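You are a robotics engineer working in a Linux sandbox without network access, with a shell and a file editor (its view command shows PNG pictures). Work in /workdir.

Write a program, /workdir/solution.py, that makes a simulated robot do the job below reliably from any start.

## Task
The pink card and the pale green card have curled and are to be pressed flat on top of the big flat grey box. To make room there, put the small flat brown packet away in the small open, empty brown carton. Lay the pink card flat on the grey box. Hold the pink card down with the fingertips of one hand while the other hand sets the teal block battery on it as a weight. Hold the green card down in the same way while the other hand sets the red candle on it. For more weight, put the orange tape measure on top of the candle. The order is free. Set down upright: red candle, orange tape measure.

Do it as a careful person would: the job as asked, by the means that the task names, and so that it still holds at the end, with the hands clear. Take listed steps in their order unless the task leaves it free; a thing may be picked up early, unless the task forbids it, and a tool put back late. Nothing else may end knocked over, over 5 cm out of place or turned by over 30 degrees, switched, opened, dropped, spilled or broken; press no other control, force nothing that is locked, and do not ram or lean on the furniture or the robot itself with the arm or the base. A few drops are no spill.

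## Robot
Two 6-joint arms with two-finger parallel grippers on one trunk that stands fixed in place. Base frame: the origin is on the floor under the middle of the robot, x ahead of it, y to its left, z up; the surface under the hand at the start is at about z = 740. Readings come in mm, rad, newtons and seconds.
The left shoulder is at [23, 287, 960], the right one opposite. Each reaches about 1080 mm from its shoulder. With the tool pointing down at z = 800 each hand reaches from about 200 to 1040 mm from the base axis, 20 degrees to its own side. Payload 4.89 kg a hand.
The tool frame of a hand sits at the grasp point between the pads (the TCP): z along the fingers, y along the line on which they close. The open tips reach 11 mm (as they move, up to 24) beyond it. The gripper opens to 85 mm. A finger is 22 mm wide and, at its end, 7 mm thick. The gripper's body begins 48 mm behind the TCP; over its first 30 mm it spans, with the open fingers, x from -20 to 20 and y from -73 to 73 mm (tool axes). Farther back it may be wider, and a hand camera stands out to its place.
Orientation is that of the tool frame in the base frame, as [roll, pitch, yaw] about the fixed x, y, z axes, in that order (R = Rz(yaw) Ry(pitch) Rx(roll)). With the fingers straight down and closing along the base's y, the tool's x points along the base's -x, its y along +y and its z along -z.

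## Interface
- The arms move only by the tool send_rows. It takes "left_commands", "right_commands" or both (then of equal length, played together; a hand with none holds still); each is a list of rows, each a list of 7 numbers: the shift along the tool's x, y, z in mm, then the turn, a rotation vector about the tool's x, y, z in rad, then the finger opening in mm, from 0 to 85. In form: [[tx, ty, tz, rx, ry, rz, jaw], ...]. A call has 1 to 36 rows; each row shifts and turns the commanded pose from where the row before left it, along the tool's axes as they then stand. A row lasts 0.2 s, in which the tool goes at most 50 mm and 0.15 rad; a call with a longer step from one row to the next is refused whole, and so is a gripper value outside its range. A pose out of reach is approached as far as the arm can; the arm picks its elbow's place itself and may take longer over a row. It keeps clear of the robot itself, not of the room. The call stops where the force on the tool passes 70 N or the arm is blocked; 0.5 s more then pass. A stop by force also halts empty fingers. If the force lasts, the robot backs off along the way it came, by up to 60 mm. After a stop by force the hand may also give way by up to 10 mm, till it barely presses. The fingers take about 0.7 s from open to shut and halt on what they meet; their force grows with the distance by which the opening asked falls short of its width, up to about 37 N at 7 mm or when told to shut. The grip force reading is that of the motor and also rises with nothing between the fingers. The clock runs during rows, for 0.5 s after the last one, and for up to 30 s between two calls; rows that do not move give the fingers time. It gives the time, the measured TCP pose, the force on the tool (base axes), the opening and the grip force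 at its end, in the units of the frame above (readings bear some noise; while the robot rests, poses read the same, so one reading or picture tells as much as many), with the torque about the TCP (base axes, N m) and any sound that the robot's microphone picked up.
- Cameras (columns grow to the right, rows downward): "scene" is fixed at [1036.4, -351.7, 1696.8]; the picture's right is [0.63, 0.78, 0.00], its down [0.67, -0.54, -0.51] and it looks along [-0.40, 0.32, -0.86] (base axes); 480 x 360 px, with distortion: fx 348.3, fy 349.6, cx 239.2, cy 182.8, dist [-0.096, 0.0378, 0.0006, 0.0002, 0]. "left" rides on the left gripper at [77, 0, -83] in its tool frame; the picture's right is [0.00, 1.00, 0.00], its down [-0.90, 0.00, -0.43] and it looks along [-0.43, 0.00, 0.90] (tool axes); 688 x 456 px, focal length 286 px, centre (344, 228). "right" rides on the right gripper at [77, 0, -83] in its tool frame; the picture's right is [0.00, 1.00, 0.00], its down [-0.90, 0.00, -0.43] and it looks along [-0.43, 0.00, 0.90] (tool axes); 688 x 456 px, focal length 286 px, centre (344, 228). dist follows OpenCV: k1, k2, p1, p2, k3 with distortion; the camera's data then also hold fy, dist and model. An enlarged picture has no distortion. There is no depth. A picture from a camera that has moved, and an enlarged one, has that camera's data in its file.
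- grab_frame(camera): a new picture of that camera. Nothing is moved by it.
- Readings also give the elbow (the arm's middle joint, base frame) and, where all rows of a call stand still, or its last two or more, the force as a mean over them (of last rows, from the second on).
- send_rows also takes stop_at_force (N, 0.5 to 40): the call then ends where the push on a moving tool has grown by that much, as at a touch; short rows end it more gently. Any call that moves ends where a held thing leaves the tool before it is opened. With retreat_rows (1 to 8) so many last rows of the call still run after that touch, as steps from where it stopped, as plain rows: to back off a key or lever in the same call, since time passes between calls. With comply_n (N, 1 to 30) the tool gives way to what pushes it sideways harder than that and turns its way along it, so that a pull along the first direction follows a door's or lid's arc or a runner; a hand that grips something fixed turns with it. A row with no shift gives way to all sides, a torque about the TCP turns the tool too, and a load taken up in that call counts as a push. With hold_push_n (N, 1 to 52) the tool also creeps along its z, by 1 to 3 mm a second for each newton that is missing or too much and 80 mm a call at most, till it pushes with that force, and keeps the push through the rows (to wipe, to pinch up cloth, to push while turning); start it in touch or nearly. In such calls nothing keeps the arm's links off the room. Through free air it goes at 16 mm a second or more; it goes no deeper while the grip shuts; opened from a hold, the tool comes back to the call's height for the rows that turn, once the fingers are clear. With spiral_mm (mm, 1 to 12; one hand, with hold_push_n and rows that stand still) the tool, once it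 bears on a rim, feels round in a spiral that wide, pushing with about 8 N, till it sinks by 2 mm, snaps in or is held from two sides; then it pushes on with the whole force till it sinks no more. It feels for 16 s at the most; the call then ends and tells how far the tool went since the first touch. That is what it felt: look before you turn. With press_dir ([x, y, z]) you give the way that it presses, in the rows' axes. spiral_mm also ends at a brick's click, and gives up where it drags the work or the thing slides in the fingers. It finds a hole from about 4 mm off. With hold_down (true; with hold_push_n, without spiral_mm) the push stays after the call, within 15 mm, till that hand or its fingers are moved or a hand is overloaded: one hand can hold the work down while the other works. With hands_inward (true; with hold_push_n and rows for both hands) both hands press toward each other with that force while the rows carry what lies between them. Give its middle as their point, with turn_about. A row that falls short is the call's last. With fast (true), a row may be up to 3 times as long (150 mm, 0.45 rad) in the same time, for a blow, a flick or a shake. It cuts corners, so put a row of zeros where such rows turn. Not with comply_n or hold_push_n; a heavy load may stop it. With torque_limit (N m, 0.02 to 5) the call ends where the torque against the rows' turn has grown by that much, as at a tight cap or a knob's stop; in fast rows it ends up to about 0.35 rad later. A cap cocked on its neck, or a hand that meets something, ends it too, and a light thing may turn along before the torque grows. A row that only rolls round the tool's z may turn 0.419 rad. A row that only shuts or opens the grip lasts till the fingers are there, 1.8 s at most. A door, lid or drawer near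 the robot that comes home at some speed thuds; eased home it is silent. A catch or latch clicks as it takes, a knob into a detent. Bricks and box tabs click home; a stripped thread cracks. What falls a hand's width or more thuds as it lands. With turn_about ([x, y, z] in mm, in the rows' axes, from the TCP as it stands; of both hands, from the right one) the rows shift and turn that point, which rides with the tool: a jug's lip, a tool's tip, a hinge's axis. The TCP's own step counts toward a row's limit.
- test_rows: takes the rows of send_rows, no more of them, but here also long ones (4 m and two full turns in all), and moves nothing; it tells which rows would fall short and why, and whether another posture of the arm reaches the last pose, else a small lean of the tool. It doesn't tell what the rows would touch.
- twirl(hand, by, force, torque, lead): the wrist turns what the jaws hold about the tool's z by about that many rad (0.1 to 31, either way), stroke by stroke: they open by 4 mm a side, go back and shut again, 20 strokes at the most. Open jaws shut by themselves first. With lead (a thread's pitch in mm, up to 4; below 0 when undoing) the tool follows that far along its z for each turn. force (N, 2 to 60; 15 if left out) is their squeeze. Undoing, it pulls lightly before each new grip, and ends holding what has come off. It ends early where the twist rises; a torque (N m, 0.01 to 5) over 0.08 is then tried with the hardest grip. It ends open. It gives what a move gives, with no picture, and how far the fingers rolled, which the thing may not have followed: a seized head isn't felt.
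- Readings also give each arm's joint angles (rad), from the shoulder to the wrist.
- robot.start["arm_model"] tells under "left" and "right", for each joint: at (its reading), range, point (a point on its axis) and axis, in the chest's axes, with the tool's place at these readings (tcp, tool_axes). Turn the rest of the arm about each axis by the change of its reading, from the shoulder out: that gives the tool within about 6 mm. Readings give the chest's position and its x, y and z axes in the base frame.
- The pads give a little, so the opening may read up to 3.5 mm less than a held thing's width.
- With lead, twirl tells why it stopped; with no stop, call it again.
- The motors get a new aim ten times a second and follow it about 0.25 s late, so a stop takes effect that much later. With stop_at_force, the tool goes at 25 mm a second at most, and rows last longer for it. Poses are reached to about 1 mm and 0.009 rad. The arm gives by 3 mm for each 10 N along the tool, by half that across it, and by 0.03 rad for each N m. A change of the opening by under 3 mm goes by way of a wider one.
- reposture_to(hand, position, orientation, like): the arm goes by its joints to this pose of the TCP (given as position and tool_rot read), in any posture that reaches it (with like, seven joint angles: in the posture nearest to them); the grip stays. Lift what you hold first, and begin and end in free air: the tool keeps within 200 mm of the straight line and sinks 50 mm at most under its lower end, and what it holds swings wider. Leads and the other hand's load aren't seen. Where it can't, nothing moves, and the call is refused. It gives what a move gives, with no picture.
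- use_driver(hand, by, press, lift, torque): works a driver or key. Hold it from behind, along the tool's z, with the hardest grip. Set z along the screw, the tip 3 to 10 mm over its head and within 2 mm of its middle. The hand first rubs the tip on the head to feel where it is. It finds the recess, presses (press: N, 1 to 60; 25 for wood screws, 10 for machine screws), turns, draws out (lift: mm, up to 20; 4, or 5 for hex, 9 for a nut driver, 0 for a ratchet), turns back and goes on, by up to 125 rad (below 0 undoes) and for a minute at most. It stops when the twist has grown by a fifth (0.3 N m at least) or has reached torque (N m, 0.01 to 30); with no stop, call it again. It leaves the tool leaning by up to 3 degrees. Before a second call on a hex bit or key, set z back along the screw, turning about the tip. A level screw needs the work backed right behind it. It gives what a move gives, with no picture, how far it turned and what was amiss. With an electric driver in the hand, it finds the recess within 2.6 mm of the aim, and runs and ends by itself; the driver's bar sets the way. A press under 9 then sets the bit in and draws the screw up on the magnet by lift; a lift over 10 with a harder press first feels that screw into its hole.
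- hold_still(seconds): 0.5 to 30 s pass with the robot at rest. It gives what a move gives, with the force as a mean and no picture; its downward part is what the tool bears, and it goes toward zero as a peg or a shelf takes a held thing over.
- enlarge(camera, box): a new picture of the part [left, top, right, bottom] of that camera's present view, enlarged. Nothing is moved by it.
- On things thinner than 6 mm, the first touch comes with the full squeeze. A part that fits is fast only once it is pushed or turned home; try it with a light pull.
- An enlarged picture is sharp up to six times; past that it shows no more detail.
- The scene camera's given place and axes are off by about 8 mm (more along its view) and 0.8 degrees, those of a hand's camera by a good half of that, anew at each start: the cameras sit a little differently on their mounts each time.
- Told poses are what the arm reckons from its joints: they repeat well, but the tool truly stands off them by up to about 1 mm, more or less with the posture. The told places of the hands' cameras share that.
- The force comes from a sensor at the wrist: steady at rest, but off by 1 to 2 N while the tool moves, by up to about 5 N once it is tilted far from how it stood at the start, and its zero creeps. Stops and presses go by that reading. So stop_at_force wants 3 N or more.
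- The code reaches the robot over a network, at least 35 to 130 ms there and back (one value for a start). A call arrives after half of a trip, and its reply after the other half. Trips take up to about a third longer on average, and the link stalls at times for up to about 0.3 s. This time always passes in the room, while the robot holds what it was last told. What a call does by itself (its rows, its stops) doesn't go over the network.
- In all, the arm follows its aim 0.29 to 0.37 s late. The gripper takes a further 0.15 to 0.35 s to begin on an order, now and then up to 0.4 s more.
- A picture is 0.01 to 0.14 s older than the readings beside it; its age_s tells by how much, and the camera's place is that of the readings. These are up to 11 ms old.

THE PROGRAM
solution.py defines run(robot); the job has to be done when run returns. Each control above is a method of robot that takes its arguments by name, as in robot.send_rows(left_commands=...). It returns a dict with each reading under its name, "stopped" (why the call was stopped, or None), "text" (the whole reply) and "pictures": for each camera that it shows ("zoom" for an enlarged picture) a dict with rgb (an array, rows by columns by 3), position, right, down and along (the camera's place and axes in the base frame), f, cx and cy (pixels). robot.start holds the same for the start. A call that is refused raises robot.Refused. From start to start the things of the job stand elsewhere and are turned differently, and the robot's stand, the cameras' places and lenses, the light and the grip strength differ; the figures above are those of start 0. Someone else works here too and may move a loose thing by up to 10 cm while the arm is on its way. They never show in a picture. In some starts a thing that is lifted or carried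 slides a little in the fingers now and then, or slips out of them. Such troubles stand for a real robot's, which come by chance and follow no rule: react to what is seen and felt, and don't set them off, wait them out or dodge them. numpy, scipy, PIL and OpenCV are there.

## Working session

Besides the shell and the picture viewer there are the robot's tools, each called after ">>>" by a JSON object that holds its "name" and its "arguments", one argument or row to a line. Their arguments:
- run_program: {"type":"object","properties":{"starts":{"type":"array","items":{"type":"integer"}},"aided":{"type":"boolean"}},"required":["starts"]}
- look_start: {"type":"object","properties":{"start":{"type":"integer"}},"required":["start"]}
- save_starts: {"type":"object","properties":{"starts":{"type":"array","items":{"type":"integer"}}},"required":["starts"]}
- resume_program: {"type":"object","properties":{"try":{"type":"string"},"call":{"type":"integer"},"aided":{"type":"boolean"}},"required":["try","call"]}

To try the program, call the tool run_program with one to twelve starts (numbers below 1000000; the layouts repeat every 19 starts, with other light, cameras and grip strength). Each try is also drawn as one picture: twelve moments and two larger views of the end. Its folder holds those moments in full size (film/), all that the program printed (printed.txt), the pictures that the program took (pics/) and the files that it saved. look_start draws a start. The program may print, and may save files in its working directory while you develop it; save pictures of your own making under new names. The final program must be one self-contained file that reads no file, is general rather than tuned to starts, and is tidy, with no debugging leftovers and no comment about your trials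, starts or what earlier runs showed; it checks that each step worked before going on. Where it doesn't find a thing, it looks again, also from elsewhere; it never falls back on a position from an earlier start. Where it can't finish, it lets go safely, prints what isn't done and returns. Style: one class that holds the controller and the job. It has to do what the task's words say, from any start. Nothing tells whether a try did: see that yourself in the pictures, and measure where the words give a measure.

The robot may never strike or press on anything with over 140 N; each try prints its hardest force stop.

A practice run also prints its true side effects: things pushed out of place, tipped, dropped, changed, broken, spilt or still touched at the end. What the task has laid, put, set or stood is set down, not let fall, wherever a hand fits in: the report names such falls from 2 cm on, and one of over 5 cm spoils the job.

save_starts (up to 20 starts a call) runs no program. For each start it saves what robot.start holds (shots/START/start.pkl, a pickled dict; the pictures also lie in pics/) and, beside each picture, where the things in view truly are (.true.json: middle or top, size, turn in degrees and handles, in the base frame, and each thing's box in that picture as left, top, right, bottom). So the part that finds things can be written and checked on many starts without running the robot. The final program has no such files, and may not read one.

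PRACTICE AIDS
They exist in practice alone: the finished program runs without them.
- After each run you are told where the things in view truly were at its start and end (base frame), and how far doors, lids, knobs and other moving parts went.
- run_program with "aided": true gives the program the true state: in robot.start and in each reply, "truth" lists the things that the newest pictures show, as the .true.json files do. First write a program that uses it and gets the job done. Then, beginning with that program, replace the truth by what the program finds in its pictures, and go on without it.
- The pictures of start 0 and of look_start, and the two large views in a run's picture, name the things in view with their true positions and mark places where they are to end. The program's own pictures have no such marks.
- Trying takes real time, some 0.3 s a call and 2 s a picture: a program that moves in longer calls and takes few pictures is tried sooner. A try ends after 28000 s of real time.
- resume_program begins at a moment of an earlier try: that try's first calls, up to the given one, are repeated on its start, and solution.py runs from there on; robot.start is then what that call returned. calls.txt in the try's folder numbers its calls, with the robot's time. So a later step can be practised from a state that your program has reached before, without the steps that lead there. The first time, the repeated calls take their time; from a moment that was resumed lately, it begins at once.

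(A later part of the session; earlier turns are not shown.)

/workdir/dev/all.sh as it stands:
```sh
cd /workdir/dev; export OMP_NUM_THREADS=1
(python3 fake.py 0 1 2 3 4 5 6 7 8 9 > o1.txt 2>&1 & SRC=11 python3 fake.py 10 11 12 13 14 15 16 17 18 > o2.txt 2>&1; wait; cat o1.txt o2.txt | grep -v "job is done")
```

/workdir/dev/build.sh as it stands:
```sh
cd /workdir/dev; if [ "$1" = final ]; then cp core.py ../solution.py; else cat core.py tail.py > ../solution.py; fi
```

```bash
cd /workdir/dev; bash build.sh; awk 'length>120{print FILENAME": "FNR}' core.py; python3 -m pyflakes core.py 2>&1 | head; bash all.sh | cut -c1-220
```

```text
python3.13: No module named pyflakes
0 cpu 26 rt 231 (21, 'sew', 'l', 31) (34, 131, '') [22, 13, 186] [19, 43, 34, 30, 30] -36 
1 cpu 42 rt 246 (25, 'tin', 'r', 51) (30, 108, '') [18, 14, 163] [19, 34, 31, 29, 32] -49 
2 cpu 18 rt 243 (18, 'sew', 'l', 31) (27, 153, '') [16, 10, 166] [15, 32, 40, 13, 26] 19 
3 cpu 17 rt 240 (28, 'tin', 'l', 54) (25, 106, '') [19, 11, 38] [22, 44, 41, 28, 15] 20 
4 cpu 34 rt 220 (23, 'sew', 'r', 35) (35, 133, '') [20, 11, 162] [19, 34, 39, 43, 34] 7 
5 cpu 44 rt 238 (11, 'tow', 'r', 19) (34, 193, '') [27, 15, 45] [19, 34, 41, 43, 24] 5 R(t7 y97 cu D1.3)
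6 cpu 28 rt 236 (10, 'sew', 'l', 31) (31, 188, '') [28, 14, 140] [22, 33, 41, 35, 25] 20 
7 cpu 48 rt 224 (30, 'tin', 'l', 54) (32, 143, '') [19, 20, 55] [19, 35, 30, 20, 23] 19 
8 cpu 28 rt 260 (8, 'tow', 'r', 13) (13, 205, '') [28, 11, 162] [22, 44, 33, 31, 27] -3 L(t52 y97 cu D1.3) R(t50 y-9 cu D1.3) L(t53 y-114 cu D1.3)
9 cpu 28 rt 234 (17, 'sew', 'l', 31) (34, 181, '') [20, 14, 163] [19, 43, 41, 16, 24] -56 
10 cpu 34 rt 245 (24, 'sew', 'l', 57) (22, 155, '') [16, 17, 163] [13, 33, 41, 40, 20] 19 
11 cpu 29 rt 306 (2, 'sew', 'r', 35) (21, 243, '') [21, 21, 184] [19, 33, 41, 41, 33] 19 PARKD D[-0. -0.  1.]
12 cpu 23 rt 225 (8, 'sew', 'r', 35) (27, 133, '') [16, 13, 124] [19, 44, 41, 38, 17] 19 
13 cpu 21 rt 268 (30, 'tin', 'l', 51) (18, 197, '') [20, 11, 168] [19, 33, 41, 33, 32] 19 
14 cpu 42 rt 239 (16, 'sew', 'r', 43) (31, 146, '') [22, 19, 185] [22, 35, 41, 35, 30] -12 
15 cpu 29 rt 285 (20, 'sew', 'l', 31) (31, 263, '') [18, 14, 55] [19, 44, 41, 27, 27] -20 
16 cpu 29 rt 261 (14, 'sew', 'l', 31) (32, 209, '') [22, 20, 126] [13, 35, 34, 23, 31] 19 
17 cpu 39 rt 225 (26, 'sew', 'l', 31) (29, 144, '') [20, 12, 48] [19, 44, 41, 29, 30] 19 
18 cpu 27 rt 218 (12, 'sew', 'l', 31) (35, 133, '') [20, 13, 151] [19, 44, 41, 32, 31] 19 
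```

>>> {"name": "run_program", "arguments": {
  "starts": [96,97,99,100,102,103,104,106,107,109,111,113]
}}

```text
start 96: the program ran to its end; ended at 488 s after 240 calls; force stops 0; side effects: none; picture: runs/017_start96/film.png
truly, at the start (base frame, mm): flat packet middle [624.0, -90.0, 839.0], turned 3.0 degrees; small brown carton inside top [510.0, -410.0, 744.0], turned 0.0 degrees; index card middle [385.0, -150.0, 852.0], turned 0.0 degrees; box of napkin rings middle [621.0, -30.0, 785.0], turned 93.0 degrees; teal nine volt battery middle [373.0, 322.0, 748.0], turned -176.0 degrees; green index card middle [688.0, 35.0, 830.0], turned 3.0 degrees; red pillar candle middle [402.0, 18.0, 775.0], turned -39.0 degrees; orange tape measure middle [645.0, -326.0, 774.0], turned 150.0 degrees; sewing machine hand wheel middle [565.0, 341.0, 980.0], turned to -0.0 degrees (shut 0.0, open 360.0); sewing machine winder spindle middle [540.0, 404.0, 1046.0], turned to -0.0 degrees (shut 0.0, open 360.0); sewing machine bobbin winder middle [540.0, 412.0, 1043.0], slid to 0.0 (shut 0.0, open 12.0); sewing machine stitch dial middle [487.0, 423.0, 980.0], turned to 0.0 degrees (shut 0.0, open 144.0); sewing machine reverse button middle [497.0, 381.0, 875.0], slid to -0.0 (shut 0.0, open 3.0); sewing machine power switch middle [522.0, 345.0, 825.0], slid to 0.0 (shut 0.0, open 14.0); sewing machine start and stop button middle [494.0, 426.0, 875.0], slid to -0.0 (shut 0.0, open 3.0); small brown carton left flap middle [446.0, -410.0, 885.0], turned to 100.1 degrees (shut 0.0, open 150.0)
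truly, at the end (base frame, mm): flat packet middle [510.0, -467.0, 775.0], turned 0.0 degrees; small brown carton inside top [510.0, -410.0, 744.0], turned 0.0 degrees; index card middle [369.0, -296.0, 741.0], turned 103.0 degrees; box of napkin rings middle [621.0, -30.0, 785.0], turned 93.0 degrees; teal nine volt battery middle [373.0, 322.0, 748.0], turned -176.0 degrees; green index card middle [688.0, 35.0, 830.0], turned 3.0 degrees; red pillar candle middle [700.0, 36.0, 866.0], turned -6.0 degrees; orange tape measure middle [699.0, 37.0, 935.0], turned -147.0 degrees; sewing machine winder spindle middle [540.0, 404.0, 1046.0], turned to -0.0 degrees (shut 0.0, open 360.0); sewing machine bobbin winder middle [540.0, 412.0, 1043.0], slid to 0.0 (shut 0.0, open 12.0); computer tower disc tray middle [426.0, -665.0, 1064.0], slid to 0.0 (shut 0.0, open 140.0); sewing machine stitch dial middle [487.0, 423.0, 980.0], turned to 0.0 degrees (shut 0.0, open 144.0); sewing machine hand wheel middle [565.0, 341.0, 980.0], turned to -0.0 degrees (shut 0.0, open 360.0); small brown carton left flap middle [445.0, -410.0, 885.0], turned to 100.1 degrees (shut 0.0, open 150.0); sewing machine start and stop button middle [494.0, 426.0, 875.0], slid to -0.0 (shut 0.0, open 3.0); sewing machine middle [544.0, 546.0, 908.0], turned -86.0 degrees
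truly, parts that move: sewing machine hand wheel turns from 0 (shut) to 360 (open) degrees: -0 at the start, -0 to -0 on the way, -0 at the end; sewing machine winder spindle turns from 0 (shut) to 360 (open) degrees: -0 at the start, -0 to -0 on the way, -0 at the end; sewing machine bobbin winder slides from 0 (shut) to 12 (open) mm: 0 at the start, 0 to 0 on the way, 0 at the end; sewing machine stitch dial turns from 0 (shut) to 144 (open) degrees: 0 at the start, 0 to 0 on the way, 0 at the end; sewing machine reverse button slides from 0 (shut) to 3 (open) mm: -0 at the start, -0 to -0 on the way, -0 at the end; sewing machine power switch slides from 0 (shut) to 14 (open) mm: 0 at the start, 0 to 0 on the way, 0 at the end; sewing machine start and stop button slides from 0 (shut) to 3 (open) mm: -0 at the start, -0 to -0 on the way, -0 at the end; small brown carton left flap turns from 0 (shut) to 150 (open) degrees: 100.1 at the start, 100.1 to 100.1 on the way, 100.1 at the end
the packet slipped out of the fingers
the packet cannot be found
the pink card slipped out of the fingers
there is no clear way to do the next step
there is no clear way to do the next step
there is no clear way to do the next step
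there is no clear way to do the next step
there is no clear way to do the next step
Not in place: pink card, battery

start 97: the program ran to its end; ended at 324 s after 156 calls; force stops 0; side effects: none; picture: runs/017_start97/film.png
truly, at the start (base frame, mm): flat packet middle [670.0, 50.0, 839.0], turned -90.0 degrees; small brown carton inside top [610.0, -310.0, 744.0], turned 0.0 degrees; index card middle [485.0, -50.0, 852.0], turned 0.0 degrees; box of napkin rings middle [730.0, 50.0, 785.0], turned 0.0 degrees; teal nine volt battery middle [470.0, 410.0, 748.0], turned -90.0 degrees; green index card middle [792.0, -20.0, 830.0], turned -90.0 degrees; red pillar candle middle [714.0, 233.0, 775.0], turned -158.0 degrees; orange tape measure middle [866.0, -197.0, 774.0], turned 66.0 degrees; sewing machine hand wheel middle [665.0, 441.0, 980.0], turned to -0.0 degrees (shut 0.0, open 360.0); small brown carton left flap middle [546.0, -310.0, 885.0], turned to 100.1 degrees (shut 0.0, open 150.0); sewing machine reverse button middle [597.0, 481.0, 875.0], slid to -0.0 (shut 0.0, open 3.0); sewing machine power switch middle [622.0, 445.0, 825.0], slid to 0.0 (shut 0.0, open 14.0); small brown carton middle [610.0, -310.0, 790.0], turned 0.0 degrees; sewing machine start and stop button middle [594.0, 526.0, 875.0], slid to -0.0 (shut 0.0, open 3.0); computer tower middle [677.0, -562.0, 928.0], turned -89.0 degrees; recipe tin lid middle [495.0, -50.0, 843.0], turned to -0.0 degrees (shut 0.0, open 100.0)
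truly, at the end (base frame, mm): flat packet middle [609.0, -286.0, 775.0], turned -180.0 degrees; small brown carton inside top [609.0, -310.0, 744.0], turned 0.0 degrees; index card middle [709.0, 82.0, 831.0], turned 46.0 degrees; box of napkin rings middle [730.0, 50.0, 785.0], turned 0.0 degrees; teal nine volt battery middle [716.0, 90.0, 841.0], turned -134.0 degrees; green index card middle [793.0, -21.0, 830.0], turned -90.0 degrees; red pillar candle middle [793.0, -31.0, 866.0], turned -141.0 degrees; orange tape measure middle [793.0, -31.0, 935.0], turned 75.0 degrees; computer tower disc tray middle [526.0, -565.0, 1064.0], slid to 0.0 (shut 0.0, open 140.0); sewing machine winder spindle middle [640.0, 504.0, 1046.0], turned to -0.0 degrees (shut 0.0, open 360.0); sewing machine bobbin winder middle [640.0, 512.0, 1043.0], slid to 0.0 (shut 0.0, open 12.0); computer tower eject button middle [469.0, -621.0, 1042.0], slid to -0.0 (shut 0.0, open 3.0); sewing machine hand wheel middle [665.0, 441.0, 980.0], turned to -0.0 degrees (shut 0.0, open 360.0); computer tower power button middle [467.0, -566.0, 920.0], slid to -0.0 (shut 0.0, open 3.0); small brown carton left flap middle [545.0, -311.0, 885.0], turned to 100.1 degrees (shut 0.0, open 150.0); sewing machine middle [644.0, 646.0, 908.0], turned -86.0 degrees
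truly, parts that move: sewing machine hand wheel turns from 0 (shut) to 360 (open) degrees: -0 at the start, -0 to -0 on the way, -0 at the end; small brown carton left flap turns from 0 (shut) to 150 (open) degrees: 100.1 at the start, 100.1 to 100.1 on the way, 100.1 at the end; sewing machine reverse button slides from 0 (shut) to 3 (open) mm: -0 at the start, -0 to -0 on the way, -0 at the end; sewing machine power switch slides from 0 (shut) to 14 (open) mm: 0 at the start, 0 to 0 on the way, 0 at the end; sewing machine start and stop button slides from 0 (shut) to 3 (open) mm: -0 at the start, -0 to -0 on the way, -0 at the end; recipe tin lid turns from 0 (shut) to 100 (open) degrees: -0 at the start, -0 to -0 on the way, -0 at the end; sewing machine winder spindle turns from 0 (shut) to 360 (open) degrees: -0 at the start, -0 to -0 on the way, -0 at the end; sewing machine bobbin winder slides from 0 (shut) to 12 (open) mm: 0 at the start, 0 to 0 on the way, 0 at the end
the packet slipped out of the fingers
The job is done.

start 99: the program ran to its end; ended at 308 s after 150 calls; force stops 0; side effects: none; picture: runs/017_start99/film.png
truly, at the start (base frame, mm): flat packet middle [600.0, -101.0, 839.0], turned -2.0 degrees; small brown carton inside top [510.0, -410.0, 744.0], turned 0.0 degrees; index card middle [385.0, -150.0, 852.0], turned 0.0 degrees; box of napkin rings middle [602.0, -41.0, 785.0], turned 88.0 degrees; teal nine volt battery middle [381.0, 324.0, 748.0], turned -85.0 degrees; green index card middle [674.0, 19.0, 830.0], turned -2.0 degrees; red pillar candle middle [718.0, 314.0, 775.0], turned -146.0 degrees; orange tape measure middle [638.0, -269.0, 774.0], turned -17.0 degrees; sewing machine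 hand wheel middle [565.0, 341.0, 980.0], turned to -0.0 degrees (shut 0.0, open 360.0); sewing machine winder spindle middle [540.0, 404.0, 1046.0], turned to -0.0 degrees (shut 0.0, open 360.0); sewing machine bobbin winder middle [540.0, 412.0, 1043.0], slid to 0.0 (shut 0.0, open 12.0); small brown carton left flap middle [446.0, -410.0, 885.0], turned to 100.1 degrees (shut 0.0, open 150.0); sewing machine stitch dial middle [487.0, 423.0, 980.0], turned to 0.0 degrees (shut 0.0, open 144.0); recipe tin lid middle [395.0, -150.0, 843.0], turned to -0.0 degrees (shut 0.0, open 100.0); sewing machine reverse button middle [497.0, 381.0, 875.0], slid to -0.0 (shut 0.0, open 3.0); sewing machine power switch middle [522.0, 345.0, 825.0], slid to 0.0 (shut 0.0, open 14.0)
truly, at the end (base frame, mm): flat packet middle [510.0, -445.0, 775.0], turned 0.0 degrees; small brown carton inside top [510.0, -410.0, 744.0], turned 0.0 degrees; index card middle [566.0, -98.0, 831.0], turned 54.0 degrees; box of napkin rings middle [602.0, -41.0, 785.0], turned 88.0 degrees; teal nine volt battery middle [573.0, -88.0, 841.0], turned -126.0 degrees; green index card middle [674.0, 18.0, 830.0], turned -2.0 degrees; red pillar candle middle [683.0, 18.0, 866.0], turned -103.0 degrees; orange tape measure middle [683.0, 17.0, 935.0], turned 12.0 degrees; sewing machine winder spindle middle [540.0, 404.0, 1046.0], turned to -0.0 degrees (shut 0.0, open 360.0); sewing machine bobbin winder middle [540.0, 412.0, 1043.0], slid to 0.0 (shut 0.0, open 12.0); sewing machine stitch dial middle [487.0, 423.0, 980.0], turned to 0.0 degrees (shut 0.0, open 144.0); sewing machine hand wheel middle [565.0, 341.0, 980.0], turned to -0.0 degrees (shut 0.0, open 360.0); small brown carton left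 flap middle [445.0, -410.0, 885.0], turned to 100.1 degrees (shut 0.0, open 150.0); sewing machine start and stop button middle [494.0, 426.0, 875.0], slid to -0.0 (shut 0.0, open 3.0); sewing machine middle [544.0, 546.0, 908.0], turned -86.0 degrees; computer tower middle [577.0, -662.0, 928.0], turned -89.0 degrees
truly, parts that move: sewing machine hand wheel turns from 0 (shut) to 360 (open) degrees: -0 at the start, -0 to -0 on the way, -0 at the end; sewing machine winder spindle turns from 0 (shut) to 360 (open) degrees: -0 at the start, -0 to -0 on the way, -0 at the end; sewing machine bobbin winder slides from 0 (shut) to 12 (open) mm: 0 at the start, 0 to 0 on the way, 0 at the end; small brown carton left flap turns from 0 (shut) to 150 (open) degrees: 100.1 at the start, 100.1 to 100.1 on the way, 100.1 at the end; sewing machine stitch dial turns from 0 (shut) to 144 (open) degrees: 0 at the start, 0 to 0 on the way, 0 at the end; recipe tin lid turns from 0 (shut) to 100 (open) degrees: -0 at the start, -0 to -0 on the way, -0 at the end; sewing machine reverse button slides from 0 (shut) to 3 (open) mm: -0 at the start, -0 to -0 on the way, -0 at the end; sewing machine power switch slides from 0 (shut) to 14 (open) mm: 0 at the start, 0 to 0 on the way, 0 at the end
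The job is done.

start 100: the program ran to its end; ended at 382 s after 176 calls; force stops 0; side effects: none; picture: runs/017_start100/film.png
truly, at the start (base frame, mm): flat packet middle [836.0, -5.0, 839.0], turned 177.0 degrees; small brown carton inside top [660.0, -360.0, 744.0], turned 0.0 degrees; index card middle [535.0, -100.0, 852.0], turned 0.0 degrees; box of napkin rings middle [833.0, -65.0, 785.0], turned -93.0 degrees; teal nine volt battery middle [522.0, 442.0, 748.0], turned -169.0 degrees; green index card middle [760.0, -124.0, 830.0], turned 177.0 degrees; red pillar candle middle [645.0, 254.0, 775.0], turned -129.0 degrees; orange tape measure middle [780.0, -284.0, 774.0], turned -173.0 degrees; sewing machine hand wheel middle [715.0, 391.0, 980.0], turned to -0.0 degrees (shut 0.0, open 360.0); sewing machine winder spindle middle [690.0, 454.0, 1046.0], turned to -0.0 degrees (shut 0.0, open 360.0); small brown carton left flap middle [596.0, -360.0, 885.0], turned to 100.1 degrees (shut 0.0, open 150.0); sewing machine bobbin winder middle [690.0, 462.0, 1043.0], slid to 0.0 (shut 0.0, open 12.0); small white box front flap middle [450.0, 209.0, 864.0], turned to 92.0 degrees (shut 0.0, open 150.0); sewing machine reverse button middle [647.0, 431.0, 875.0], slid to -0.0 (shut 0.0, open 3.0); sewing machine power switch middle [672.0, 395.0, 825.0], slid to 0.0 (shut 0.0, open 14.0); small white box middle [495.0, 215.0, 782.0], turned -82.0 degrees
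truly, at the end (base frame, mm): flat packet middle [660.0, -393.0, 775.0], turned 180.0 degrees; small brown carton inside top [660.0, -360.0, 744.0], turned 0.0 degrees; index card middle [845.0, -4.0, 831.0], turned -1.0 degrees; box of napkin rings middle [833.0, -65.0, 785.0], turned -93.0 degrees; teal nine volt battery middle [831.0, -1.0, 841.0], turned 119.0 degrees; green index card middle [761.0, -124.0, 830.0], turned 177.0 degrees; red pillar candle middle [771.0, -124.0, 866.0], turned -118.0 degrees; orange tape measure middle [770.0, -123.0, 935.0], turned -153.0 degrees; sewing machine stitch dial middle [637.0, 473.0, 980.0], turned to 0.0 degrees (shut 0.0, open 144.0); sewing machine winder spindle middle [690.0, 454.0, 1046.0], turned to -0.0 degrees (shut 0.0, open 360.0); sewing machine bobbin winder middle [690.0, 462.0, 1043.0], slid to 0.0 (shut 0.0, open 12.0); computer tower disc tray middle [576.0, -615.0, 1064.0], slid to 0.0 (shut 0.0, open 140.0); sewing machine hand wheel middle [715.0, 391.0, 980.0], turned to -0.0 degrees (shut 0.0, open 360.0); sewing machine start and stop button middle [644.0, 476.0, 875.0], slid to -0.0 (shut 0.0, open 3.0); sewing machine reverse button middle [647.0, 431.0, 875.0], slid to -0.0 (shut 0.0, open 3.0); sewing machine middle [694.0, 596.0, 908.0], turned -86.0 degrees
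truly, parts that move: sewing machine hand wheel turns from 0 (shut) to 360 (open) degrees: -0 at the start, -0 to -0 on the way, -0 at the end; sewing machine winder spindle turns from 0 (shut) to 360 (open) degrees: -0 at the start, -0 to -0 on the way, -0 at the end; small brown carton left flap turns from 0 (shut) to 150 (open) degrees: 100.1 at the start, 100.1 to 100.1 on the way, 100.1 at the end; sewing machine bobbin winder slides from 0 (shut) to 12 (open) mm: 0 at the start, 0 to 0 on the way, 0 at the end; small white box front flap turns from 0 (shut) to 150 (open) degrees: 92 at the start, 92 to 92 on the way, 92 at the end; sewing machine reverse button slides from 0 (shut) to 3 (open) mm: -0 at the start, -0 to -0 on the way, -0 at the end; sewing machine power switch slides from 0 (shut) to 14 (open) mm: 0 at the start, 0 to 0 on the way, 0 at the end; sewing machine stitch dial turns from 0 (shut) to 144 (open) degrees: 0 at the start, 0 to 0 on the way, 0 at the end
The job is done.

start 102: the program ran to its end; ended at 360 s after 192 calls; force stops 0; side effects: none; picture: runs/017_start102/film.png
truly, at the start (base frame, mm): flat packet middle [755.0, 44.0, 839.0], turned 80.0 degrees; small brown carton inside top [560.0, -360.0, 744.0], turned 0.0 degrees; index card middle [435.0, -100.0, 852.0], turned 0.0 degrees; box of napkin rings middle [696.0, 55.0, 785.0], turned 170.0 degrees; teal nine volt battery middle [420.0, 360.0, 748.0], turned -90.0 degrees; green index card middle [647.0, 135.0, 830.0], turned 80.0 degrees; red pillar candle middle [573.0, 273.0, 775.0], turned 67.0 degrees; orange tape measure middle [782.0, -153.0, 774.0], turned -173.0 degrees; sewing machine winder spindle middle [590.0, 454.0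, 1046.0], turned to -0.0 degrees (shut 0.0, open 360.0); sewing machine bobbin winder middle [590.0, 462.0, 1043.0], slid to 0.0 (shut 0.0, open 12.0); sewing machine hand wheel middle [615.0, 391.0, 980.0], turned to -0.0 degrees (shut 0.0, open 360.0); sewing machine stitch dial middle [537.0, 473.0, 980.0], turned to 0.0 degrees (shut 0.0, open 144.0); small brown carton left flap middle [496.0, -360.0, 885.0], turned to 100.1 degrees (shut 0.0, open 150.0); recipe tin lid middle [445.0, -100.0, 843.0], turned to -0.0 degrees (shut 0.0, open 100.0); sewing machine reverse button middle [547.0, 431.0, 875.0], slid to -0.0 (shut 0.0, open 3.0); sewing machine start and stop button middle [544.0, 476.0, 875.0], slid to -0.0 (shut 0.0, open 3.0)
truly, at the end (base frame, mm): flat packet middle [558.0, -424.0, 775.0], turned -1.0 degrees; small brown carton inside top [559.0, -361.0, 744.0], turned -1.0 degrees; index card middle [736.0, 16.0, 831.0], turned 36.0 degrees; box of napkin rings middle [696.0, 55.0, 785.0], turned 170.0 degrees; teal nine volt battery middle [743.0, 24.0, 841.0], turned -144.0 degrees; green index card middle [648.0, 135.0, 830.0], turned 80.0 degrees; red pillar candle middle [646.0, 125.0, 866.0], turned 116.0 degrees; orange tape measure middle [647.0, 125.0, 935.0], turned -145.0 degrees; sewing machine winder spindle middle [590.0, 454.0, 1046.0], turned to -0.0 degrees (shut 0.0, open 360.0); sewing machine bobbin winder middle [590.0, 462.0, 1043.0], slid to 0.0 (shut 0.0, open 12.0); sewing machine hand wheel middle [615.0, 391.0, 980.0], turned to -0.0 degrees (shut 0.0, open 360.0); small brown carton left flap middle [494.0, -360.0, 885.0], turned to 100.2 degrees (shut 0.0, open 150.0); computer tower middle [627.0, -612.0,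 928.0], turned -89.0 degrees; sewing machine reverse button middle [547.0, 431.0, 875.0], slid to -0.0 (shut 0.0, open 3.0); sewing machine middle [594.0, 596.0, 908.0], turned -86.0 degrees
truly, parts that move: sewing machine winder spindle turns from 0 (shut) to 360 (open) degrees: -0 at the start, -0 to -0 on the way, -0 at the end; sewing machine bobbin winder slides from 0 (shut) to 12 (open) mm: 0 at the start, 0 to 0 on the way, 0 at the end; sewing machine hand wheel turns from 0 (shut) to 360 (open) degrees: -0 at the start, -0 to -0 on the way, -0 at the end; sewing machine stitch dial turns from 0 (shut) to 144 (open) degrees: 0 at the start, 0 to 0 on the way, 0 at the end; small brown carton left flap turns from 0 (shut) to 150 (open) degrees: 100.1 at the start, 100.1 to 100.2 on the way, 100.2 at the end; recipe tin lid turns from 0 (shut) to 100 (open) degrees: -0 at the start, -0 to -0 on the way, -0 at the end; sewing machine reverse button slides from 0 (shut) to 3 (open) mm: -0 at the start, -0 to -0 on the way, -0 at the end; sewing machine start and stop button slides from 0 (shut) to 3 (open) mm: -0 at the start, -0 to -0 on the way, -0 at the end
the packet slipped out of the fingers
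the packet cannot be found
The job is done.

start 103: the program ran to its end; ended at 354 s after 157 calls; force stops 0; side effects: none; picture: runs/017_start103/film.png
truly, at the start (base frame, mm): flat packet middle [643.0, 370.0, 839.0], turned -79.0 degrees; index card middle [435.0, 300.0, 852.0], turned 0.0 degrees; box of napkin rings middle [702.0, 382.0, 785.0], turned 11.0 degrees; teal nine volt battery middle [420.0, 760.0, 748.0], turned -90.0 degrees; green index card middle [776.0, 325.0, 830.0], turned -79.0 degrees; red pillar candle middle [753.0, 811.0, 775.0], turned -63.0 degrees; orange tape measure middle [713.0, 152.0, 774.0], turned 11.0 degrees; small white box front flap middle [350.0, 609.0, 864.0], turned to 92.0 degrees (shut 0.0, open 150.0); small brown carton left flap middle [496.0, 40.0, 885.0], turned to 100.1 degrees (shut 0.0, open 150.0); computer tower disc tray middle [476.0, -215.0, 1064.0], slid to 0.0 (shut 0.0, open 140.0); small white box middle [395.0, 615.0, 782.0], turned -82.0 degrees; computer tower power button middle [417.0, -216.0, 920.0], slid to -0.0 (shut 0.0, open 3.0); recipe tin lid middle [445.0, 300.0, 843.0], turned to -0.0 degrees (shut 0.0, open 100.0); sewing machine hand wheel middle [615.0, 791.0, 980.0], turned to -0.0 degrees (shut 0.0, open 360.0); small brown carton middle [560.0, 40.0, 790.0], turned 0.0 degrees; sewing machine winder spindle middle [590.0, 854.0, 1046.0], turned to -0.0 degrees (shut 0.0, open 360.0)
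truly, at the end (base frame, mm): flat packet middle [560.0, 37.0, 775.0], turned 0.0 degrees; index card middle [636.0, 365.0, 831.0], turned -76.0 degrees; box of napkin rings middle [702.0, 382.0, 785.0], turned 11.0 degrees; teal nine volt battery middle [640.0, 353.0, 841.0], turned 134.0 degrees; green index card middle [776.0, 325.0, 830.0], turned -79.0 degrees; red pillar candle middle [775.0, 338.0, 866.0], turned 98.0 degrees; orange tape measure middle [775.0, 339.0, 935.0], turned 26.0 degrees; small white box front flap middle [350.0, 609.0, 864.0], turned to 92.0 degrees (shut 0.0, open 150.0); sewing machine hand wheel middle [615.0, 791.0, 980.0], turned to -0.0 degrees (shut 0.0, open 360.0); computer tower middle [627.0, -212.0, 928.0], turned -89.0 degrees
truly, parts that move: small white box front flap turns from 0 (shut) to 150 (open) degrees: 92 at the start, 92 to 92 on the way, 92 at the end; small brown carton left flap turns from 0 (shut) to 150 (open) degrees: 100.1 at the start, 100.1 to 100.1 on the way, 100.1 at the end; computer tower disc tray slides from 0 (shut) to 140 (open) mm: 0 at the start, 0 to 0 on the way, 0 at the end; computer tower power button slides from 0 (shut) to 3 (open) mm: -0 at the start, -0 to -0 on the way, -0 at the end; recipe tin lid turns from 0 (shut) to 100 (open) degrees: -0 at the start, -0 to -0 on the way, -0 at the end; sewing machine hand wheel turns from 0 (shut) to 360 (open) degrees: -0 at the start, -0 to -0 on the way, -0 at the end; sewing machine winder spindle turns from 0 (shut) to 360 (open) degrees: -0 at the start, -0 to -0 on the way, -0 at the end; sewing machine bobbin winder slides from 0 (shut) to 12 (open) mm: 0 at the start, 0 to 0 on the way, 0 at the end
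The job is done.

start 104: the program ran to its end; ended at 299 s after 149 calls; force stops 0; side effects: none; picture: runs/017_start104/film.png
truly, at the start (base frame, mm): flat packet middle [693.0, 25.0, 839.0], turned -91.0 degrees; small brown carton inside top [610.0, -410.0, 744.0], turned 0.0 degrees; index card middle [485.0, -150.0, 852.0], turned 0.0 degrees; box of napkin rings middle [753.0, 25.0, 785.0], turned -1.0 degrees; teal nine volt battery middle [470.0, 310.0, 748.0], turned -90.0 degrees; green index card middle [814.0, -46.0, 830.0], turned -91.0 degrees; red pillar candle middle [530.0, 45.0, 775.0], turned 2.0 degrees; orange tape measure middle [822.0, -297.0, 774.0], turned 72.0 degrees; sewing machine hand wheel middle [665.0, 341.0, 980.0], turned to -0.0 degrees (shut 0.0, open 360.0); sewing machine winder spindle middle [640.0, 404.0, 1046.0], turned to -0.0 degrees (shut 0.0, open 360.0); sewing machine bobbin winder middle [640.0, 412.0, 1043.0], slid to 0.0 (shut 0.0, open 12.0); sewing machine stitch dial middle [587.0, 423.0, 980.0], turned to 0.0 degrees (shut 0.0, open 144.0); small brown carton left flap middle [546.0, -410.0, 885.0], turned to 100.1 degrees (shut 0.0, open 150.0); sewing machine reverse button middle [597.0, 381.0, 875.0], slid to -0.0 (shut 0.0, open 3.0); sewing machine start and stop button middle [594.0, 426.0, 875.0], slid to -0.0 (shut 0.0, open 3.0); sewing machine power switch middle [622.0, 345.0, 825.0], slid to 0.0 (shut 0.0, open 14.0)
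truly, at the end (base frame, mm): flat packet middle [610.0, -388.0, 775.0], turned -180.0 degrees; small brown carton inside top [610.0, -410.0, 744.0], turned 0.0 degrees; index card middle [690.0, 29.0, 831.0], turned 40.0 degrees; box of napkin rings middle [753.0, 25.0, 785.0], turned 0.0 degrees; teal nine volt battery middle [700.0, 37.0, 841.0], turned -125.0 degrees; green index card middle [815.0, -46.0, 830.0], turned -90.0 degrees; red pillar candle middle [815.0, -34.0, 866.0], turned 136.0 degrees; orange tape measure middle [816.0, -33.0, 935.0], turned 89.0 degrees; sewing machine winder spindle middle [640.0, 404.0, 1046.0], turned to -0.0 degrees (shut 0.0, open 360.0); sewing machine bobbin winder middle [640.0, 412.0, 1043.0], slid to 0.0 (shut 0.0, open 12.0); computer tower disc tray middle [526.0, -665.0, 1064.0], slid to 0.0 (shut 0.0, open 140.0); computer tower eject button middle [469.0, -721.0, 1042.0], slid to -0.0 (shut 0.0, open 3.0); sewing machine hand wheel middle [665.0, 341.0, 980.0], turned to -0.0 degrees (shut 0.0, open 360.0); small brown carton left flap middle [545.0, -410.0, 885.0], turned to 100.1 degrees (shut 0.0, open 150.0); computer tower power button middle [467.0, -666.0, 920.0], slid to -0.0 (shut 0.0, open 3.0); sewing machine middle [644.0, 546.0, 908.0], turned -86.0 degrees
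truly, parts that move: sewing machine hand wheel turns from 0 (shut) to 360 (open) degrees: -0 at the start, -0 to -0 on the way, -0 at the end; sewing machine winder spindle turns from 0 (shut) to 360 (open) degrees: -0 at the start, -0 to -0 on the way, -0 at the end; sewing machine bobbin winder slides from 0 (shut) to 12 (open) mm: 0 at the start, 0 to 0 on the way, 0 at the end; sewing machine stitch dial turns from 0 (shut) to 144 (open) degrees: 0 at the start, 0 to 0 on the way, 0 at the end; small brown carton left flap turns from 0 (shut) to 150 (open) degrees: 100.1 at the start, 100.1 to 100.1 on the way, 100.1 at the end; sewing machine reverse button slides from 0 (shut) to 3 (open) mm: -0 at the start, -0 to -0 on the way, -0 at the end; sewing machine start and stop button slides from 0 (shut) to 3 (open) mm: -0 at the start, -0 to -0 on the way, -0 at the end; sewing machine power switch slides from 0 (shut) to 14 (open) mm: 0 at the start, 0 to 0 on the way, 0 at the end
The job is done.

start 106: the program ran to its end; ended at 545 s after 242 calls; force stops 0; side effects: none; picture: runs/017_start106/film.png
truly, at the start (base frame, mm): flat packet middle [813.0, 127.0, 839.0], turned -94.0 degrees; small brown carton inside top [560.0, -360.0, 744.0], turned 0.0 degrees; index card middle [435.0, -100.0, 852.0], turned 0.0 degrees; box of napkin rings middle [873.0, 123.0, 785.0], turned -4.0 degrees; teal nine volt battery middle [420.0, 360.0, 748.0], turned -90.0 degrees; green index card middle [930.0, 49.0, 830.0], turned -94.0 degrees; red pillar candle middle [770.0, 365.0, 775.0], turned -42.0 degrees; orange tape measure middle [575.0, -163.0, 774.0], turned 159.0 degrees; sewing machine hand wheel middle [615.0,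 391.0, 980.0], turned to -0.0 degrees (shut 0.0, open 360.0); sewing machine winder spindle middle [590.0, 454.0, 1046.0], turned to -0.0 degrees (shut 0.0, open 360.0); sewing machine bobbin winder middle [590.0, 462.0, 1043.0], slid to 0.0 (shut 0.0, open 12.0); sewing machine stitch dial middle [537.0, 473.0, 980.0], turned to 0.0 degrees (shut 0.0, open 144.0); small white box front flap middle [350.0, 209.0, 864.0], turned to 92.0 degrees (shut 0.0, open 150.0); sewing machine reverse button middle [547.0, 431.0, 875.0], slid to -0.0 (shut 0.0, open 3.0); small brown carton left flap middle [496.0, -360.0, 885.0], turned to 100.1 degrees (shut 0.0, open 150.0); sewing machine power switch middle [572.0, 395.0, 825.0], slid to 0.0 (shut 0.0, open 14.0)
truly, at the end (base frame, mm): flat packet middle [560.0, -390.0, 775.0], turned 180.0 degrees; small brown carton inside top [560.0, -360.0, 744.0], turned 0.0 degrees; index card middle [855.0, 157.0, 831.0], turned 41.0 degrees; box of napkin rings middle [873.0, 123.0, 785.0], turned -4.0 degrees; teal nine volt battery middle [869.0, 174.0, 841.0], turned -124.0 degrees; green index card middle [930.0, 49.0, 830.0], turned -94.0 degrees; red pillar candle middle [935.0, 65.0, 866.0], turned -127.0 degrees; orange tape measure middle [932.0, 66.0, 935.0], turned 176.0 degrees; sewing machine winder spindle middle [590.0, 454.0, 1046.0], turned to -0.0 degrees (shut 0.0, open 360.0); computer tower disc tray middle [476.0, -615.0, 1064.0], slid to 0.0 (shut 0.0, open 140.0); sewing machine bobbin winder middle [590.0, 462.0, 1043.0], slid to 0.0 (shut 0.0, open 12.0); computer tower eject button middle [419.0, -671.0, 1042.0], slid to -0.0 (shut 0.0, open 3.0); sewing machine hand wheel middle [615.0, 391.0, 980.0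], turned to -0.0 degrees (shut 0.0, open 360.0); computer tower power button middle [417.0, -616.0, 920.0], slid to -0.0 (shut 0.0, open 3.0); small brown carton left flap middle [495.0, -360.0, 885.0], turned to 100.1 degrees (shut 0.0, open 150.0); computer tower middle [627.0, -612.0, 928.0], turned -89.0 degrees
truly, parts that move: sewing machine hand wheel turns from 0 (shut) to 360 (open) degrees: -0 at the start, -0 to -0 on the way, -0 at the end; sewing machine winder spindle turns from 0 (shut) to 360 (open) degrees: -0 at the start, -0 to -0 on the way, -0 at the end; sewing machine bobbin winder slides from 0 (shut) to 12 (open) mm: 0 at the start, 0 to 0 on the way, 0 at the end; sewing machine stitch dial turns from 0 (shut) to 144 (open) degrees: 0 at the start, 0 to 0 on the way, 0 at the end; small white box front flap turns from 0 (shut) to 150 (open) degrees: 92 at the start, 92 to 92 on the way, 92 at the end; sewing machine reverse button slides from 0 (shut) to 3 (open) mm: -0 at the start, -0 to -0 on the way, -0 at the end; small brown carton left flap turns from 0 (shut) to 150 (open) degrees: 100.1 at the start, 100.1 to 100.1 on the way, 100.1 at the end; sewing machine power switch slides from 0 (shut) to 14 (open) mm: 0 at the start, 0 to 0 on the way, 0 at the end
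the packet slipped out of the fingers
the candle slipped out of the fingers
the tape measure slipped out of the fingers
The job is done.

start 107: the program ran to its end; ended at 446 s after 197 calls; force stops 0; side effects: none; picture: runs/017_start107/film.png
truly, at the start (base frame, mm): flat packet middle [662.0, 76.0, 839.0], turned -174.0 degrees; small brown carton inside top [560.0, -360.0, 744.0], turned 0.0 degrees; index card middle [435.0, -100.0, 852.0], turned 0.0 degrees; box of napkin rings middle [668.0, 16.0, 785.0], turned -84.0 degrees; teal nine volt battery middle [420.0, 360.0, 748.0], turned -90.0 degrees; green index card middle [605.0, -53.0, 830.0], turned -174.0 degrees; red pillar candle middle [769.0, 356.0, 775.0], turned 140.0 degrees; orange tape measure middle [566.0, -199.0, 774.0], turned -162.0 degrees; sewing machine hand wheel middle [615.0, 391.0, 980.0], turned to -0.0 degrees (shut 0.0, open 360.0); sewing machine winder spindle middle [590.0, 454.0, 1046.0], turned to -0.0 degrees (shut 0.0, open 360.0); sewing machine bobbin winder middle [590.0, 462.0, 1043.0], slid to 0.0 (shut 0.0, open 12.0); small brown carton left flap middle [496.0, -360.0, 885.0], turned to 100.1 degrees (shut 0.0, open 150.0); sewing machine stitch dial middle [537.0, 473.0, 980.0], turned to 0.0 degrees (shut 0.0, open 144.0); recipe tin lid middle [445.0, -100.0, 843.0], turned to -0.0 degrees (shut 0.0, open 100.0); sewing machine reverse button middle [547.0, 431.0, 875.0], slid to -0.0 (shut 0.0, open 3.0); small white box front flap middle [350.0, 209.0, 864.0], turned to 92.0 degrees (shut 0.0, open 150.0)
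truly, at the end (base frame, mm): flat packet middle [560.0, -392.0, 775.0], turned 180.0 degrees; small brown carton inside top [560.0, -360.0, 744.0], turned 0.0 degrees; index card middle [671.0, 76.0, 831.0], turned 21.0 degrees; box of napkin rings middle [668.0, 16.0, 785.0], turned -84.0 degrees; teal nine volt battery middle [687.0, 88.0, 841.0], turned -159.0 degrees; green index card middle [605.0, -53.0, 830.0], turned -174.0 degrees; red pillar candle middle [595.0, -56.0, 866.0], turned 70.0 degrees; orange tape measure middle [595.0, -56.0, 935.0], turned -144.0 degrees; sewing machine stitch dial middle [537.0, 473.0, 980.0], turned to 0.0 degrees (shut 0.0, open 144.0); sewing machine winder spindle middle [590.0, 454.0, 1046.0], turned to -0.0 degrees (shut 0.0, open 360.0); sewing machine bobbin winder middle [590.0, 462.0, 1043.0], slid to 0.0 (shut 0.0, open 12.0); sewing machine hand wheel middle [615.0, 391.0, 980.0], turned to -0.0 degrees (shut 0.0, open 360.0); sewing machine start and stop button middle [544.0, 476.0, 875.0], slid to -0.0 (shut 0.0, open 3.0); sewing machine reverse button middle [547.0, 431.0, 875.0], slid to -0.0 (shut 0.0, open 3.0); sewing machine middle [594.0, 596.0, 908.0], turned -86.0 degrees; sewing machine plug middle [433.0, 503.0, 761.0], turned 20.0 degrees
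truly, parts that move: sewing machine hand wheel turns from 0 (shut) to 360 (open) degrees: -0 at the start, -0 to -0 on the way, -0 at the end; sewing machine winder spindle turns from 0 (shut) to 360 (open) degrees: -0 at the start, -0 to -0 on the way, -0 at the end; sewing machine bobbin winder slides from 0 (shut) to 12 (open) mm: 0 at the start, 0 to 0 on the way, 0 at the end; small brown carton left flap turns from 0 (shut) to 150 (open) degrees: 100.1 at the start, 100.1 to 100.1 on the way, 100.1 at the end; sewing machine stitch dial turns from 0 (shut) to 144 (open) degrees: 0 at the start, 0 to 0 on the way, 0 at the end; recipe tin lid turns from 0 (shut) to 100 (open) degrees: -0 at the start, -0 to -0 on the way, -0 at the end; sewing machine reverse button slides from 0 (shut) to 3 (open) mm: -0 at the start, -0 to -0 on the way, -0 at the end; small white box front flap turns from 0 (shut) to 150 (open) degrees: 92 at the start, 92 to 92 on the way, 92 at the end
there is no clear way to do the next step
the tape measure slipped out of the fingers
The job is done.

start 109: the program ran to its end; ended at 337 s after 151 calls; force stops 0; side effects: none; picture: runs/017_start109/film.png
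truly, at the start (base frame, mm): flat packet middle [715.0, -270.0, 839.0], turned 99.0 degrees; small brown carton inside top [510.0, -610.0, 744.0], turned 0.0 degrees; index card middle [385.0, -350.0, 852.0], turned 0.0 degrees; box of napkin rings middle [656.0, -279.0, 785.0], turned -171.0 degrees; teal nine volt battery middle [370.0, 110.0, 748.0], turned -90.0 degrees; green index card middle [584.0, -220.0, 830.0], turned 99.0 degrees; red pillar candle middle [725.0, 139.0, 775.0], turned 151.0 degrees; orange tape measure middle [705.0, -577.0, 774.0], turned -15.0 degrees; sewing machine hand wheel middle [565.0, 141.0, 980.0], turned to -0.0 degrees (shut 0.0, open 360.0); sewing machine winder spindle middle [540.0, 204.0, 1046.0], turned to -0.0 degrees (shut 0.0, open 360.0); sewing machine bobbin winder middle [540.0, 212.0, 1043.0], slid to 0.0 (shut 0.0, open 12.0); sewing machine stitch dial middle [487.0, 223.0, 980.0], turned to 0.0 degrees (shut 0.0, open 144.0); small brown carton left flap middle [446.0, -610.0, 885.0], turned to 100.1 degrees (shut 0.0, open 150.0); sewing machine reverse button middle [497.0, 181.0, 875.0], slid to -0.0 (shut 0.0, open 3.0); recipe tin lid middle [395.0, -350.0, 843.0], turned to -0.0 degrees (shut 0.0, open 100.0); sewing machine power switch middle [522.0, 145.0, 825.0], slid to 0.0 (shut 0.0, open 14.0)
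truly, at the end (base frame, mm): flat packet middle [510.0, -581.0, 775.0], turned -180.0 degrees; small brown carton inside top [510.0, -610.0, 744.0], turned 0.0 degrees; index card middle [601.0, -339.0, 831.0], turned 3.0 degrees; box of napkin rings middle [656.0, -279.0, 785.0], turned -171.0 degrees; teal nine volt battery middle [588.0, -340.0, 841.0], turned -11.0 degrees; green index card middle [584.0, -220.0, 830.0], turned 99.0 degrees; red pillar candle middle [584.0, -231.0, 866.0], turned -156.0 degrees; orange tape measure middle [584.0, -230.0, 935.0], turned 9.0 degrees; small brown carton left flap middle [445.0, -610.0, 885.0], turned to 100.1 degrees (shut 0.0, open 150.0); recipe tin lid middle [395.0, -350.0, 843.0], turned to -0.0 degrees (shut 0.0, open 100.0); sewing machine bobbin winder middle [540.0, 212.0, 1043.0], slid to 0.0 (shut 0.0, open 12.0); sewing machine winder spindle middle [540.0, 204.0, 1046.0], turned to -0.0 degrees (shut 0.0, open 360.0); sewing machine presser foot lever middle [557.0, 544.0, 930.0], turned to 0.0 degrees (shut 0.0, open 50.0); recipe tin middle [400.0, -350.0, 790.0], turned -90.0 degrees; small brown carton middle [510.0, -610.0, 790.0], turned 0.0 degrees; green shaker bottle middle [400.0, 700.0, 931.0], turned -80.0 degrees
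truly, parts that move: sewing machine hand wheel turns from 0 (shut) to 360 (open) degrees: -0 at the start, -0 to -0 on the way, -0 at the end; sewing machine winder spindle turns from 0 (shut) to 360 (open) degrees: -0 at the start, -0 to -0 on the way, -0 at the end; sewing machine bobbin winder slides from 0 (shut) to 12 (open) mm: 0 at the start, 0 to 0 on the way, 0 at the end; sewing machine stitch dial turns from 0 (shut) to 144 (open) degrees: 0 at the start, 0 to 0 on the way, 0 at the end; small brown carton left flap turns from 0 (shut) to 150 (open) degrees: 100.1 at the start, 100.1 to 100.1 on the way, 100.1 at the end; sewing machine reverse button slides from 0 (shut) to 3 (open) mm: -0 at the start, -0 to -0 on the way, -0 at the end; recipe tin lid turns from 0 (shut) to 100 (open) degrees: -0 at the start, -0 to -0 on the way, -0 at the end; sewing machine power switch slides from 0 (shut) to 14 (open) mm: 0 at the start, 0 to 0 on the way, 0 at the end
The job is done.

start 111: the program ran to its end; ended at 363 s after 165 calls; force stops 0; side effects: none; picture: runs/017_start111/film.png
truly, at the start (base frame, mm): flat packet middle [810.0, 52.0, 839.0], turned 87.0 degrees; small brown carton inside top [510.0, -410.0, 744.0], turned 0.0 degrees; index card middle [385.0, -150.0, 852.0], turned 0.0 degrees; box of napkin rings middle [750.0, 55.0, 785.0], turned 177.0 degrees; teal nine volt battery middle [370.0, 310.0, 748.0], turned -90.0 degrees; green index card middle [692.0, 128.0, 830.0], turned 87.0 degrees; red pillar candle middle [632.0, 265.0, 775.0], turned 156.0 degrees; orange tape measure middle [525.0, -167.0, 774.0], turned -84.0 degrees; sewing machine hand wheel middle [565.0, 341.0, 980.0], turned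 to -0.0 degrees (shut 0.0, open 360.0); sewing machine winder spindle middle [540.0, 404.0, 1046.0], turned to -0.0 degrees (shut 0.0, open 360.0); sewing machine bobbin winder middle [540.0, 412.0, 1043.0], slid to 0.0 (shut 0.0, open 12.0); sewing machine stitch dial middle [487.0, 423.0, 980.0], turned to 0.0 degrees (shut 0.0, open 144.0); sewing machine reverse button middle [497.0, 381.0, 875.0], slid to -0.0 (shut 0.0, open 3.0); sewing machine power switch middle [522.0, 345.0, 825.0], slid to 0.0 (shut 0.0, open 14.0); sewing machine start and stop button middle [494.0, 426.0, 875.0], slid to -0.0 (shut 0.0, open 3.0); recipe tin lid middle [395.0, -150.0, 843.0], turned to -0.0 degrees (shut 0.0, open 100.0)
truly, at the end (base frame, mm): flat packet middle [510.0, -444.0, 775.0], turned 0.0 degrees; small brown carton inside top [510.0, -410.0, 744.0], turned 0.0 degrees; index card middle [715.0, 5.0, 831.0], turned -10.0 degrees; box of napkin rings middle [750.0, 55.0, 785.0], turned 177.0 degrees; teal nine volt battery middle [731.0, 1.0, 841.0], turned -175.0 degrees; green index card middle [692.0, 128.0, 830.0], turned 87.0 degrees; red pillar candle middle [692.0, 139.0, 866.0], turned 120.0 degrees; orange tape measure middle [693.0, 138.0, 935.0], turned 177.0 degrees; sewing machine winder spindle middle [540.0, 404.0, 1046.0], turned to -0.0 degrees (shut 0.0, open 360.0); sewing machine bobbin winder middle [540.0, 412.0, 1043.0], slid to 0.0 (shut 0.0, open 12.0); sewing machine hand wheel middle [565.0, 341.0, 980.0], turned to -0.0 degrees (shut 0.0, open 360.0); small brown carton left flap middle [445.0, -410.0, 885.0], turned to 100.1 degrees (shut 0.0, open 150.0); sewing machine middle [544.0, 546.0, 908.0], turned -86.0 degrees; computer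 tower middle [577.0, -662.0, 928.0], turned -89.0 degrees
truly, parts that move: sewing machine hand wheel turns from 0 (shut) to 360 (open) degrees: -0 at the start, -0 to -0 on the way, -0 at the end; sewing machine winder spindle turns from 0 (shut) to 360 (open) degrees: -0 at the start, -0 to -0 on the way, -0 at the end; sewing machine bobbin winder slides from 0 (shut) to 12 (open) mm: 0 at the start, 0 to 0 on the way, 0 at the end; sewing machine stitch dial turns from 0 (shut) to 144 (open) degrees: 0 at the start, 0 to 0 on the way, 0 at the end; sewing machine reverse button slides from 0 (shut) to 3 (open) mm: -0 at the start, -0 to -0 on the way, -0 at the end; sewing machine power switch slides from 0 (shut) to 14 (open) mm: 0 at the start, 0 to 0 on the way, 0 at the end; sewing machine start and stop button slides from 0 (shut) to 3 (open) mm: -0 at the start, -0 to -0 on the way, -0 at the end; recipe tin lid turns from 0 (shut) to 100 (open) degrees: -0 at the start, -0 to -0 on the way, -0 at the end
the pink card slipped out of the fingers
the battery slipped out of the fingers
The job is done.

start 113: the program ran to its end; ended at 314 s after 165 calls; force stops 0; side effects: none; picture: runs/017_start113/film.png
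truly, at the start (base frame, mm): flat packet middle [672.0, 84.0, 839.0], turned 179.0 degrees; small brown carton inside top [560.0, -360.0, 744.0], turned 0.0 degrees; index card middle [435.0, -100.0, 852.0], turned 0.0 degrees; box of napkin rings middle [671.0, 24.0, 785.0], turned -91.0 degrees; teal nine volt battery middle [424.0, 365.0, 748.0], turned -84.0 degrees; green index card middle [600.0, -37.0, 830.0], turned 179.0 degrees; red pillar candle middle [681.0, 258.0, 775.0], turned -37.0 degrees; orange tape measure middle [704.0, -231.0, 774.0], turned -99.0 degrees; sewing machine winder spindle middle [590.0, 454.0, 1046.0], turned to -0.0 degrees (shut 0.0, open 360.0); sewing machine hand wheel middle [615.0, 391.0, 980.0], turned to -0.0 degrees (shut 0.0, open 360.0); small brown carton left flap middle [496.0, -360.0, 885.0], turned to 100.1 degrees (shut 0.0, open 150.0); sewing machine bobbin winder middle [590.0, 462.0, 1043.0], slid to 0.0 (shut 0.0, open 12.0); sewing machine stitch dial middle [537.0, 473.0, 980.0], turned to 0.0 degrees (shut 0.0, open 144.0); small brown carton middle [560.0, -360.0, 790.0], turned 0.0 degrees; recipe tin lid middle [445.0, -100.0, 843.0], turned to -0.0 degrees (shut 0.0, open 100.0); sewing machine reverse button middle [547.0, 431.0, 875.0], slid to -0.0 (shut 0.0, open 3.0)
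truly, at the end (base frame, mm): flat packet middle [560.0, -394.0, 775.0], turned -180.0 degrees; small brown carton inside top [560.0, -360.0, 744.0], turned 0.0 degrees; index card middle [635.0, 112.0, 831.0], turned 31.0 degrees; box of napkin rings middle [671.0, 24.0, 785.0], turned -91.0 degrees; teal nine volt battery middle [644.0, 118.0, 841.0], turned -149.0 degrees; green index card middle [600.0, -37.0, 830.0], turned 179.0 degrees; red pillar candle middle [591.0, -37.0, 866.0], turned -53.0 degrees; orange tape measure middle [591.0, -37.0, 935.0], turned -76.0 degrees; sewing machine stitch dial middle [537.0, 473.0, 980.0], turned to 0.0 degrees (shut 0.0, open 144.0); sewing machine winder spindle middle [590.0, 454.0, 1046.0], turned to -0.0 degrees (shut 0.0, open 360.0); sewing machine bobbin winder middle [590.0, 462.0, 1043.0], slid to 0.0 (shut 0.0, open 12.0); sewing machine hand wheel middle [615.0, 391.0, 980.0], turned to -0.0 degrees (shut 0.0, open 360.0); sewing machine start and stop button middle [544.0, 476.0, 875.0], slid to -0.0 (shut 0.0, open 3.0); sewing machine reverse button middle [547.0, 431.0, 875.0], slid to -0.0 (shut 0.0, open 3.0); sewing machine middle [594.0, 596.0, 908.0], turned -86.0 degrees; sewing machine plug middle [433.0, 503.0, 761.0], turned 20.0 degrees
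truly, parts that move: sewing machine winder spindle turns from 0 (shut) to 360 (open) degrees: -0 at the start, -0 to -0 on the way, -0 at the end; sewing machine hand wheel turns from 0 (shut) to 360 (open) degrees: -0 at the start, -0 to -0 on the way, -0 at the end; small brown carton left flap turns from 0 (shut) to 150 (open) degrees: 100.1 at the start, 100.1 to 100.1 on the way, 100.1 at the end; sewing machine bobbin winder slides from 0 (shut) to 12 (open) mm: 0 at the start, 0 to 0 on the way, 0 at the end; sewing machine stitch dial turns from 0 (shut) to 144 (open) degrees: 0 at the start, 0 to 0 on the way, 0 at the end; recipe tin lid turns from 0 (shut) to 100 (open) degrees: -0 at the start, -0 to -0 on the way, -0 at the end; sewing machine reverse button slides from 0 (shut) to 3 (open) mm: -0 at the start, -0 to -0 on the way, -0 at the end; small white box front flap turns from 0 (shut) to 150 (open) degrees: 92 at the start, 92 to 92 on the way, 92 at the end
The job is done.
```

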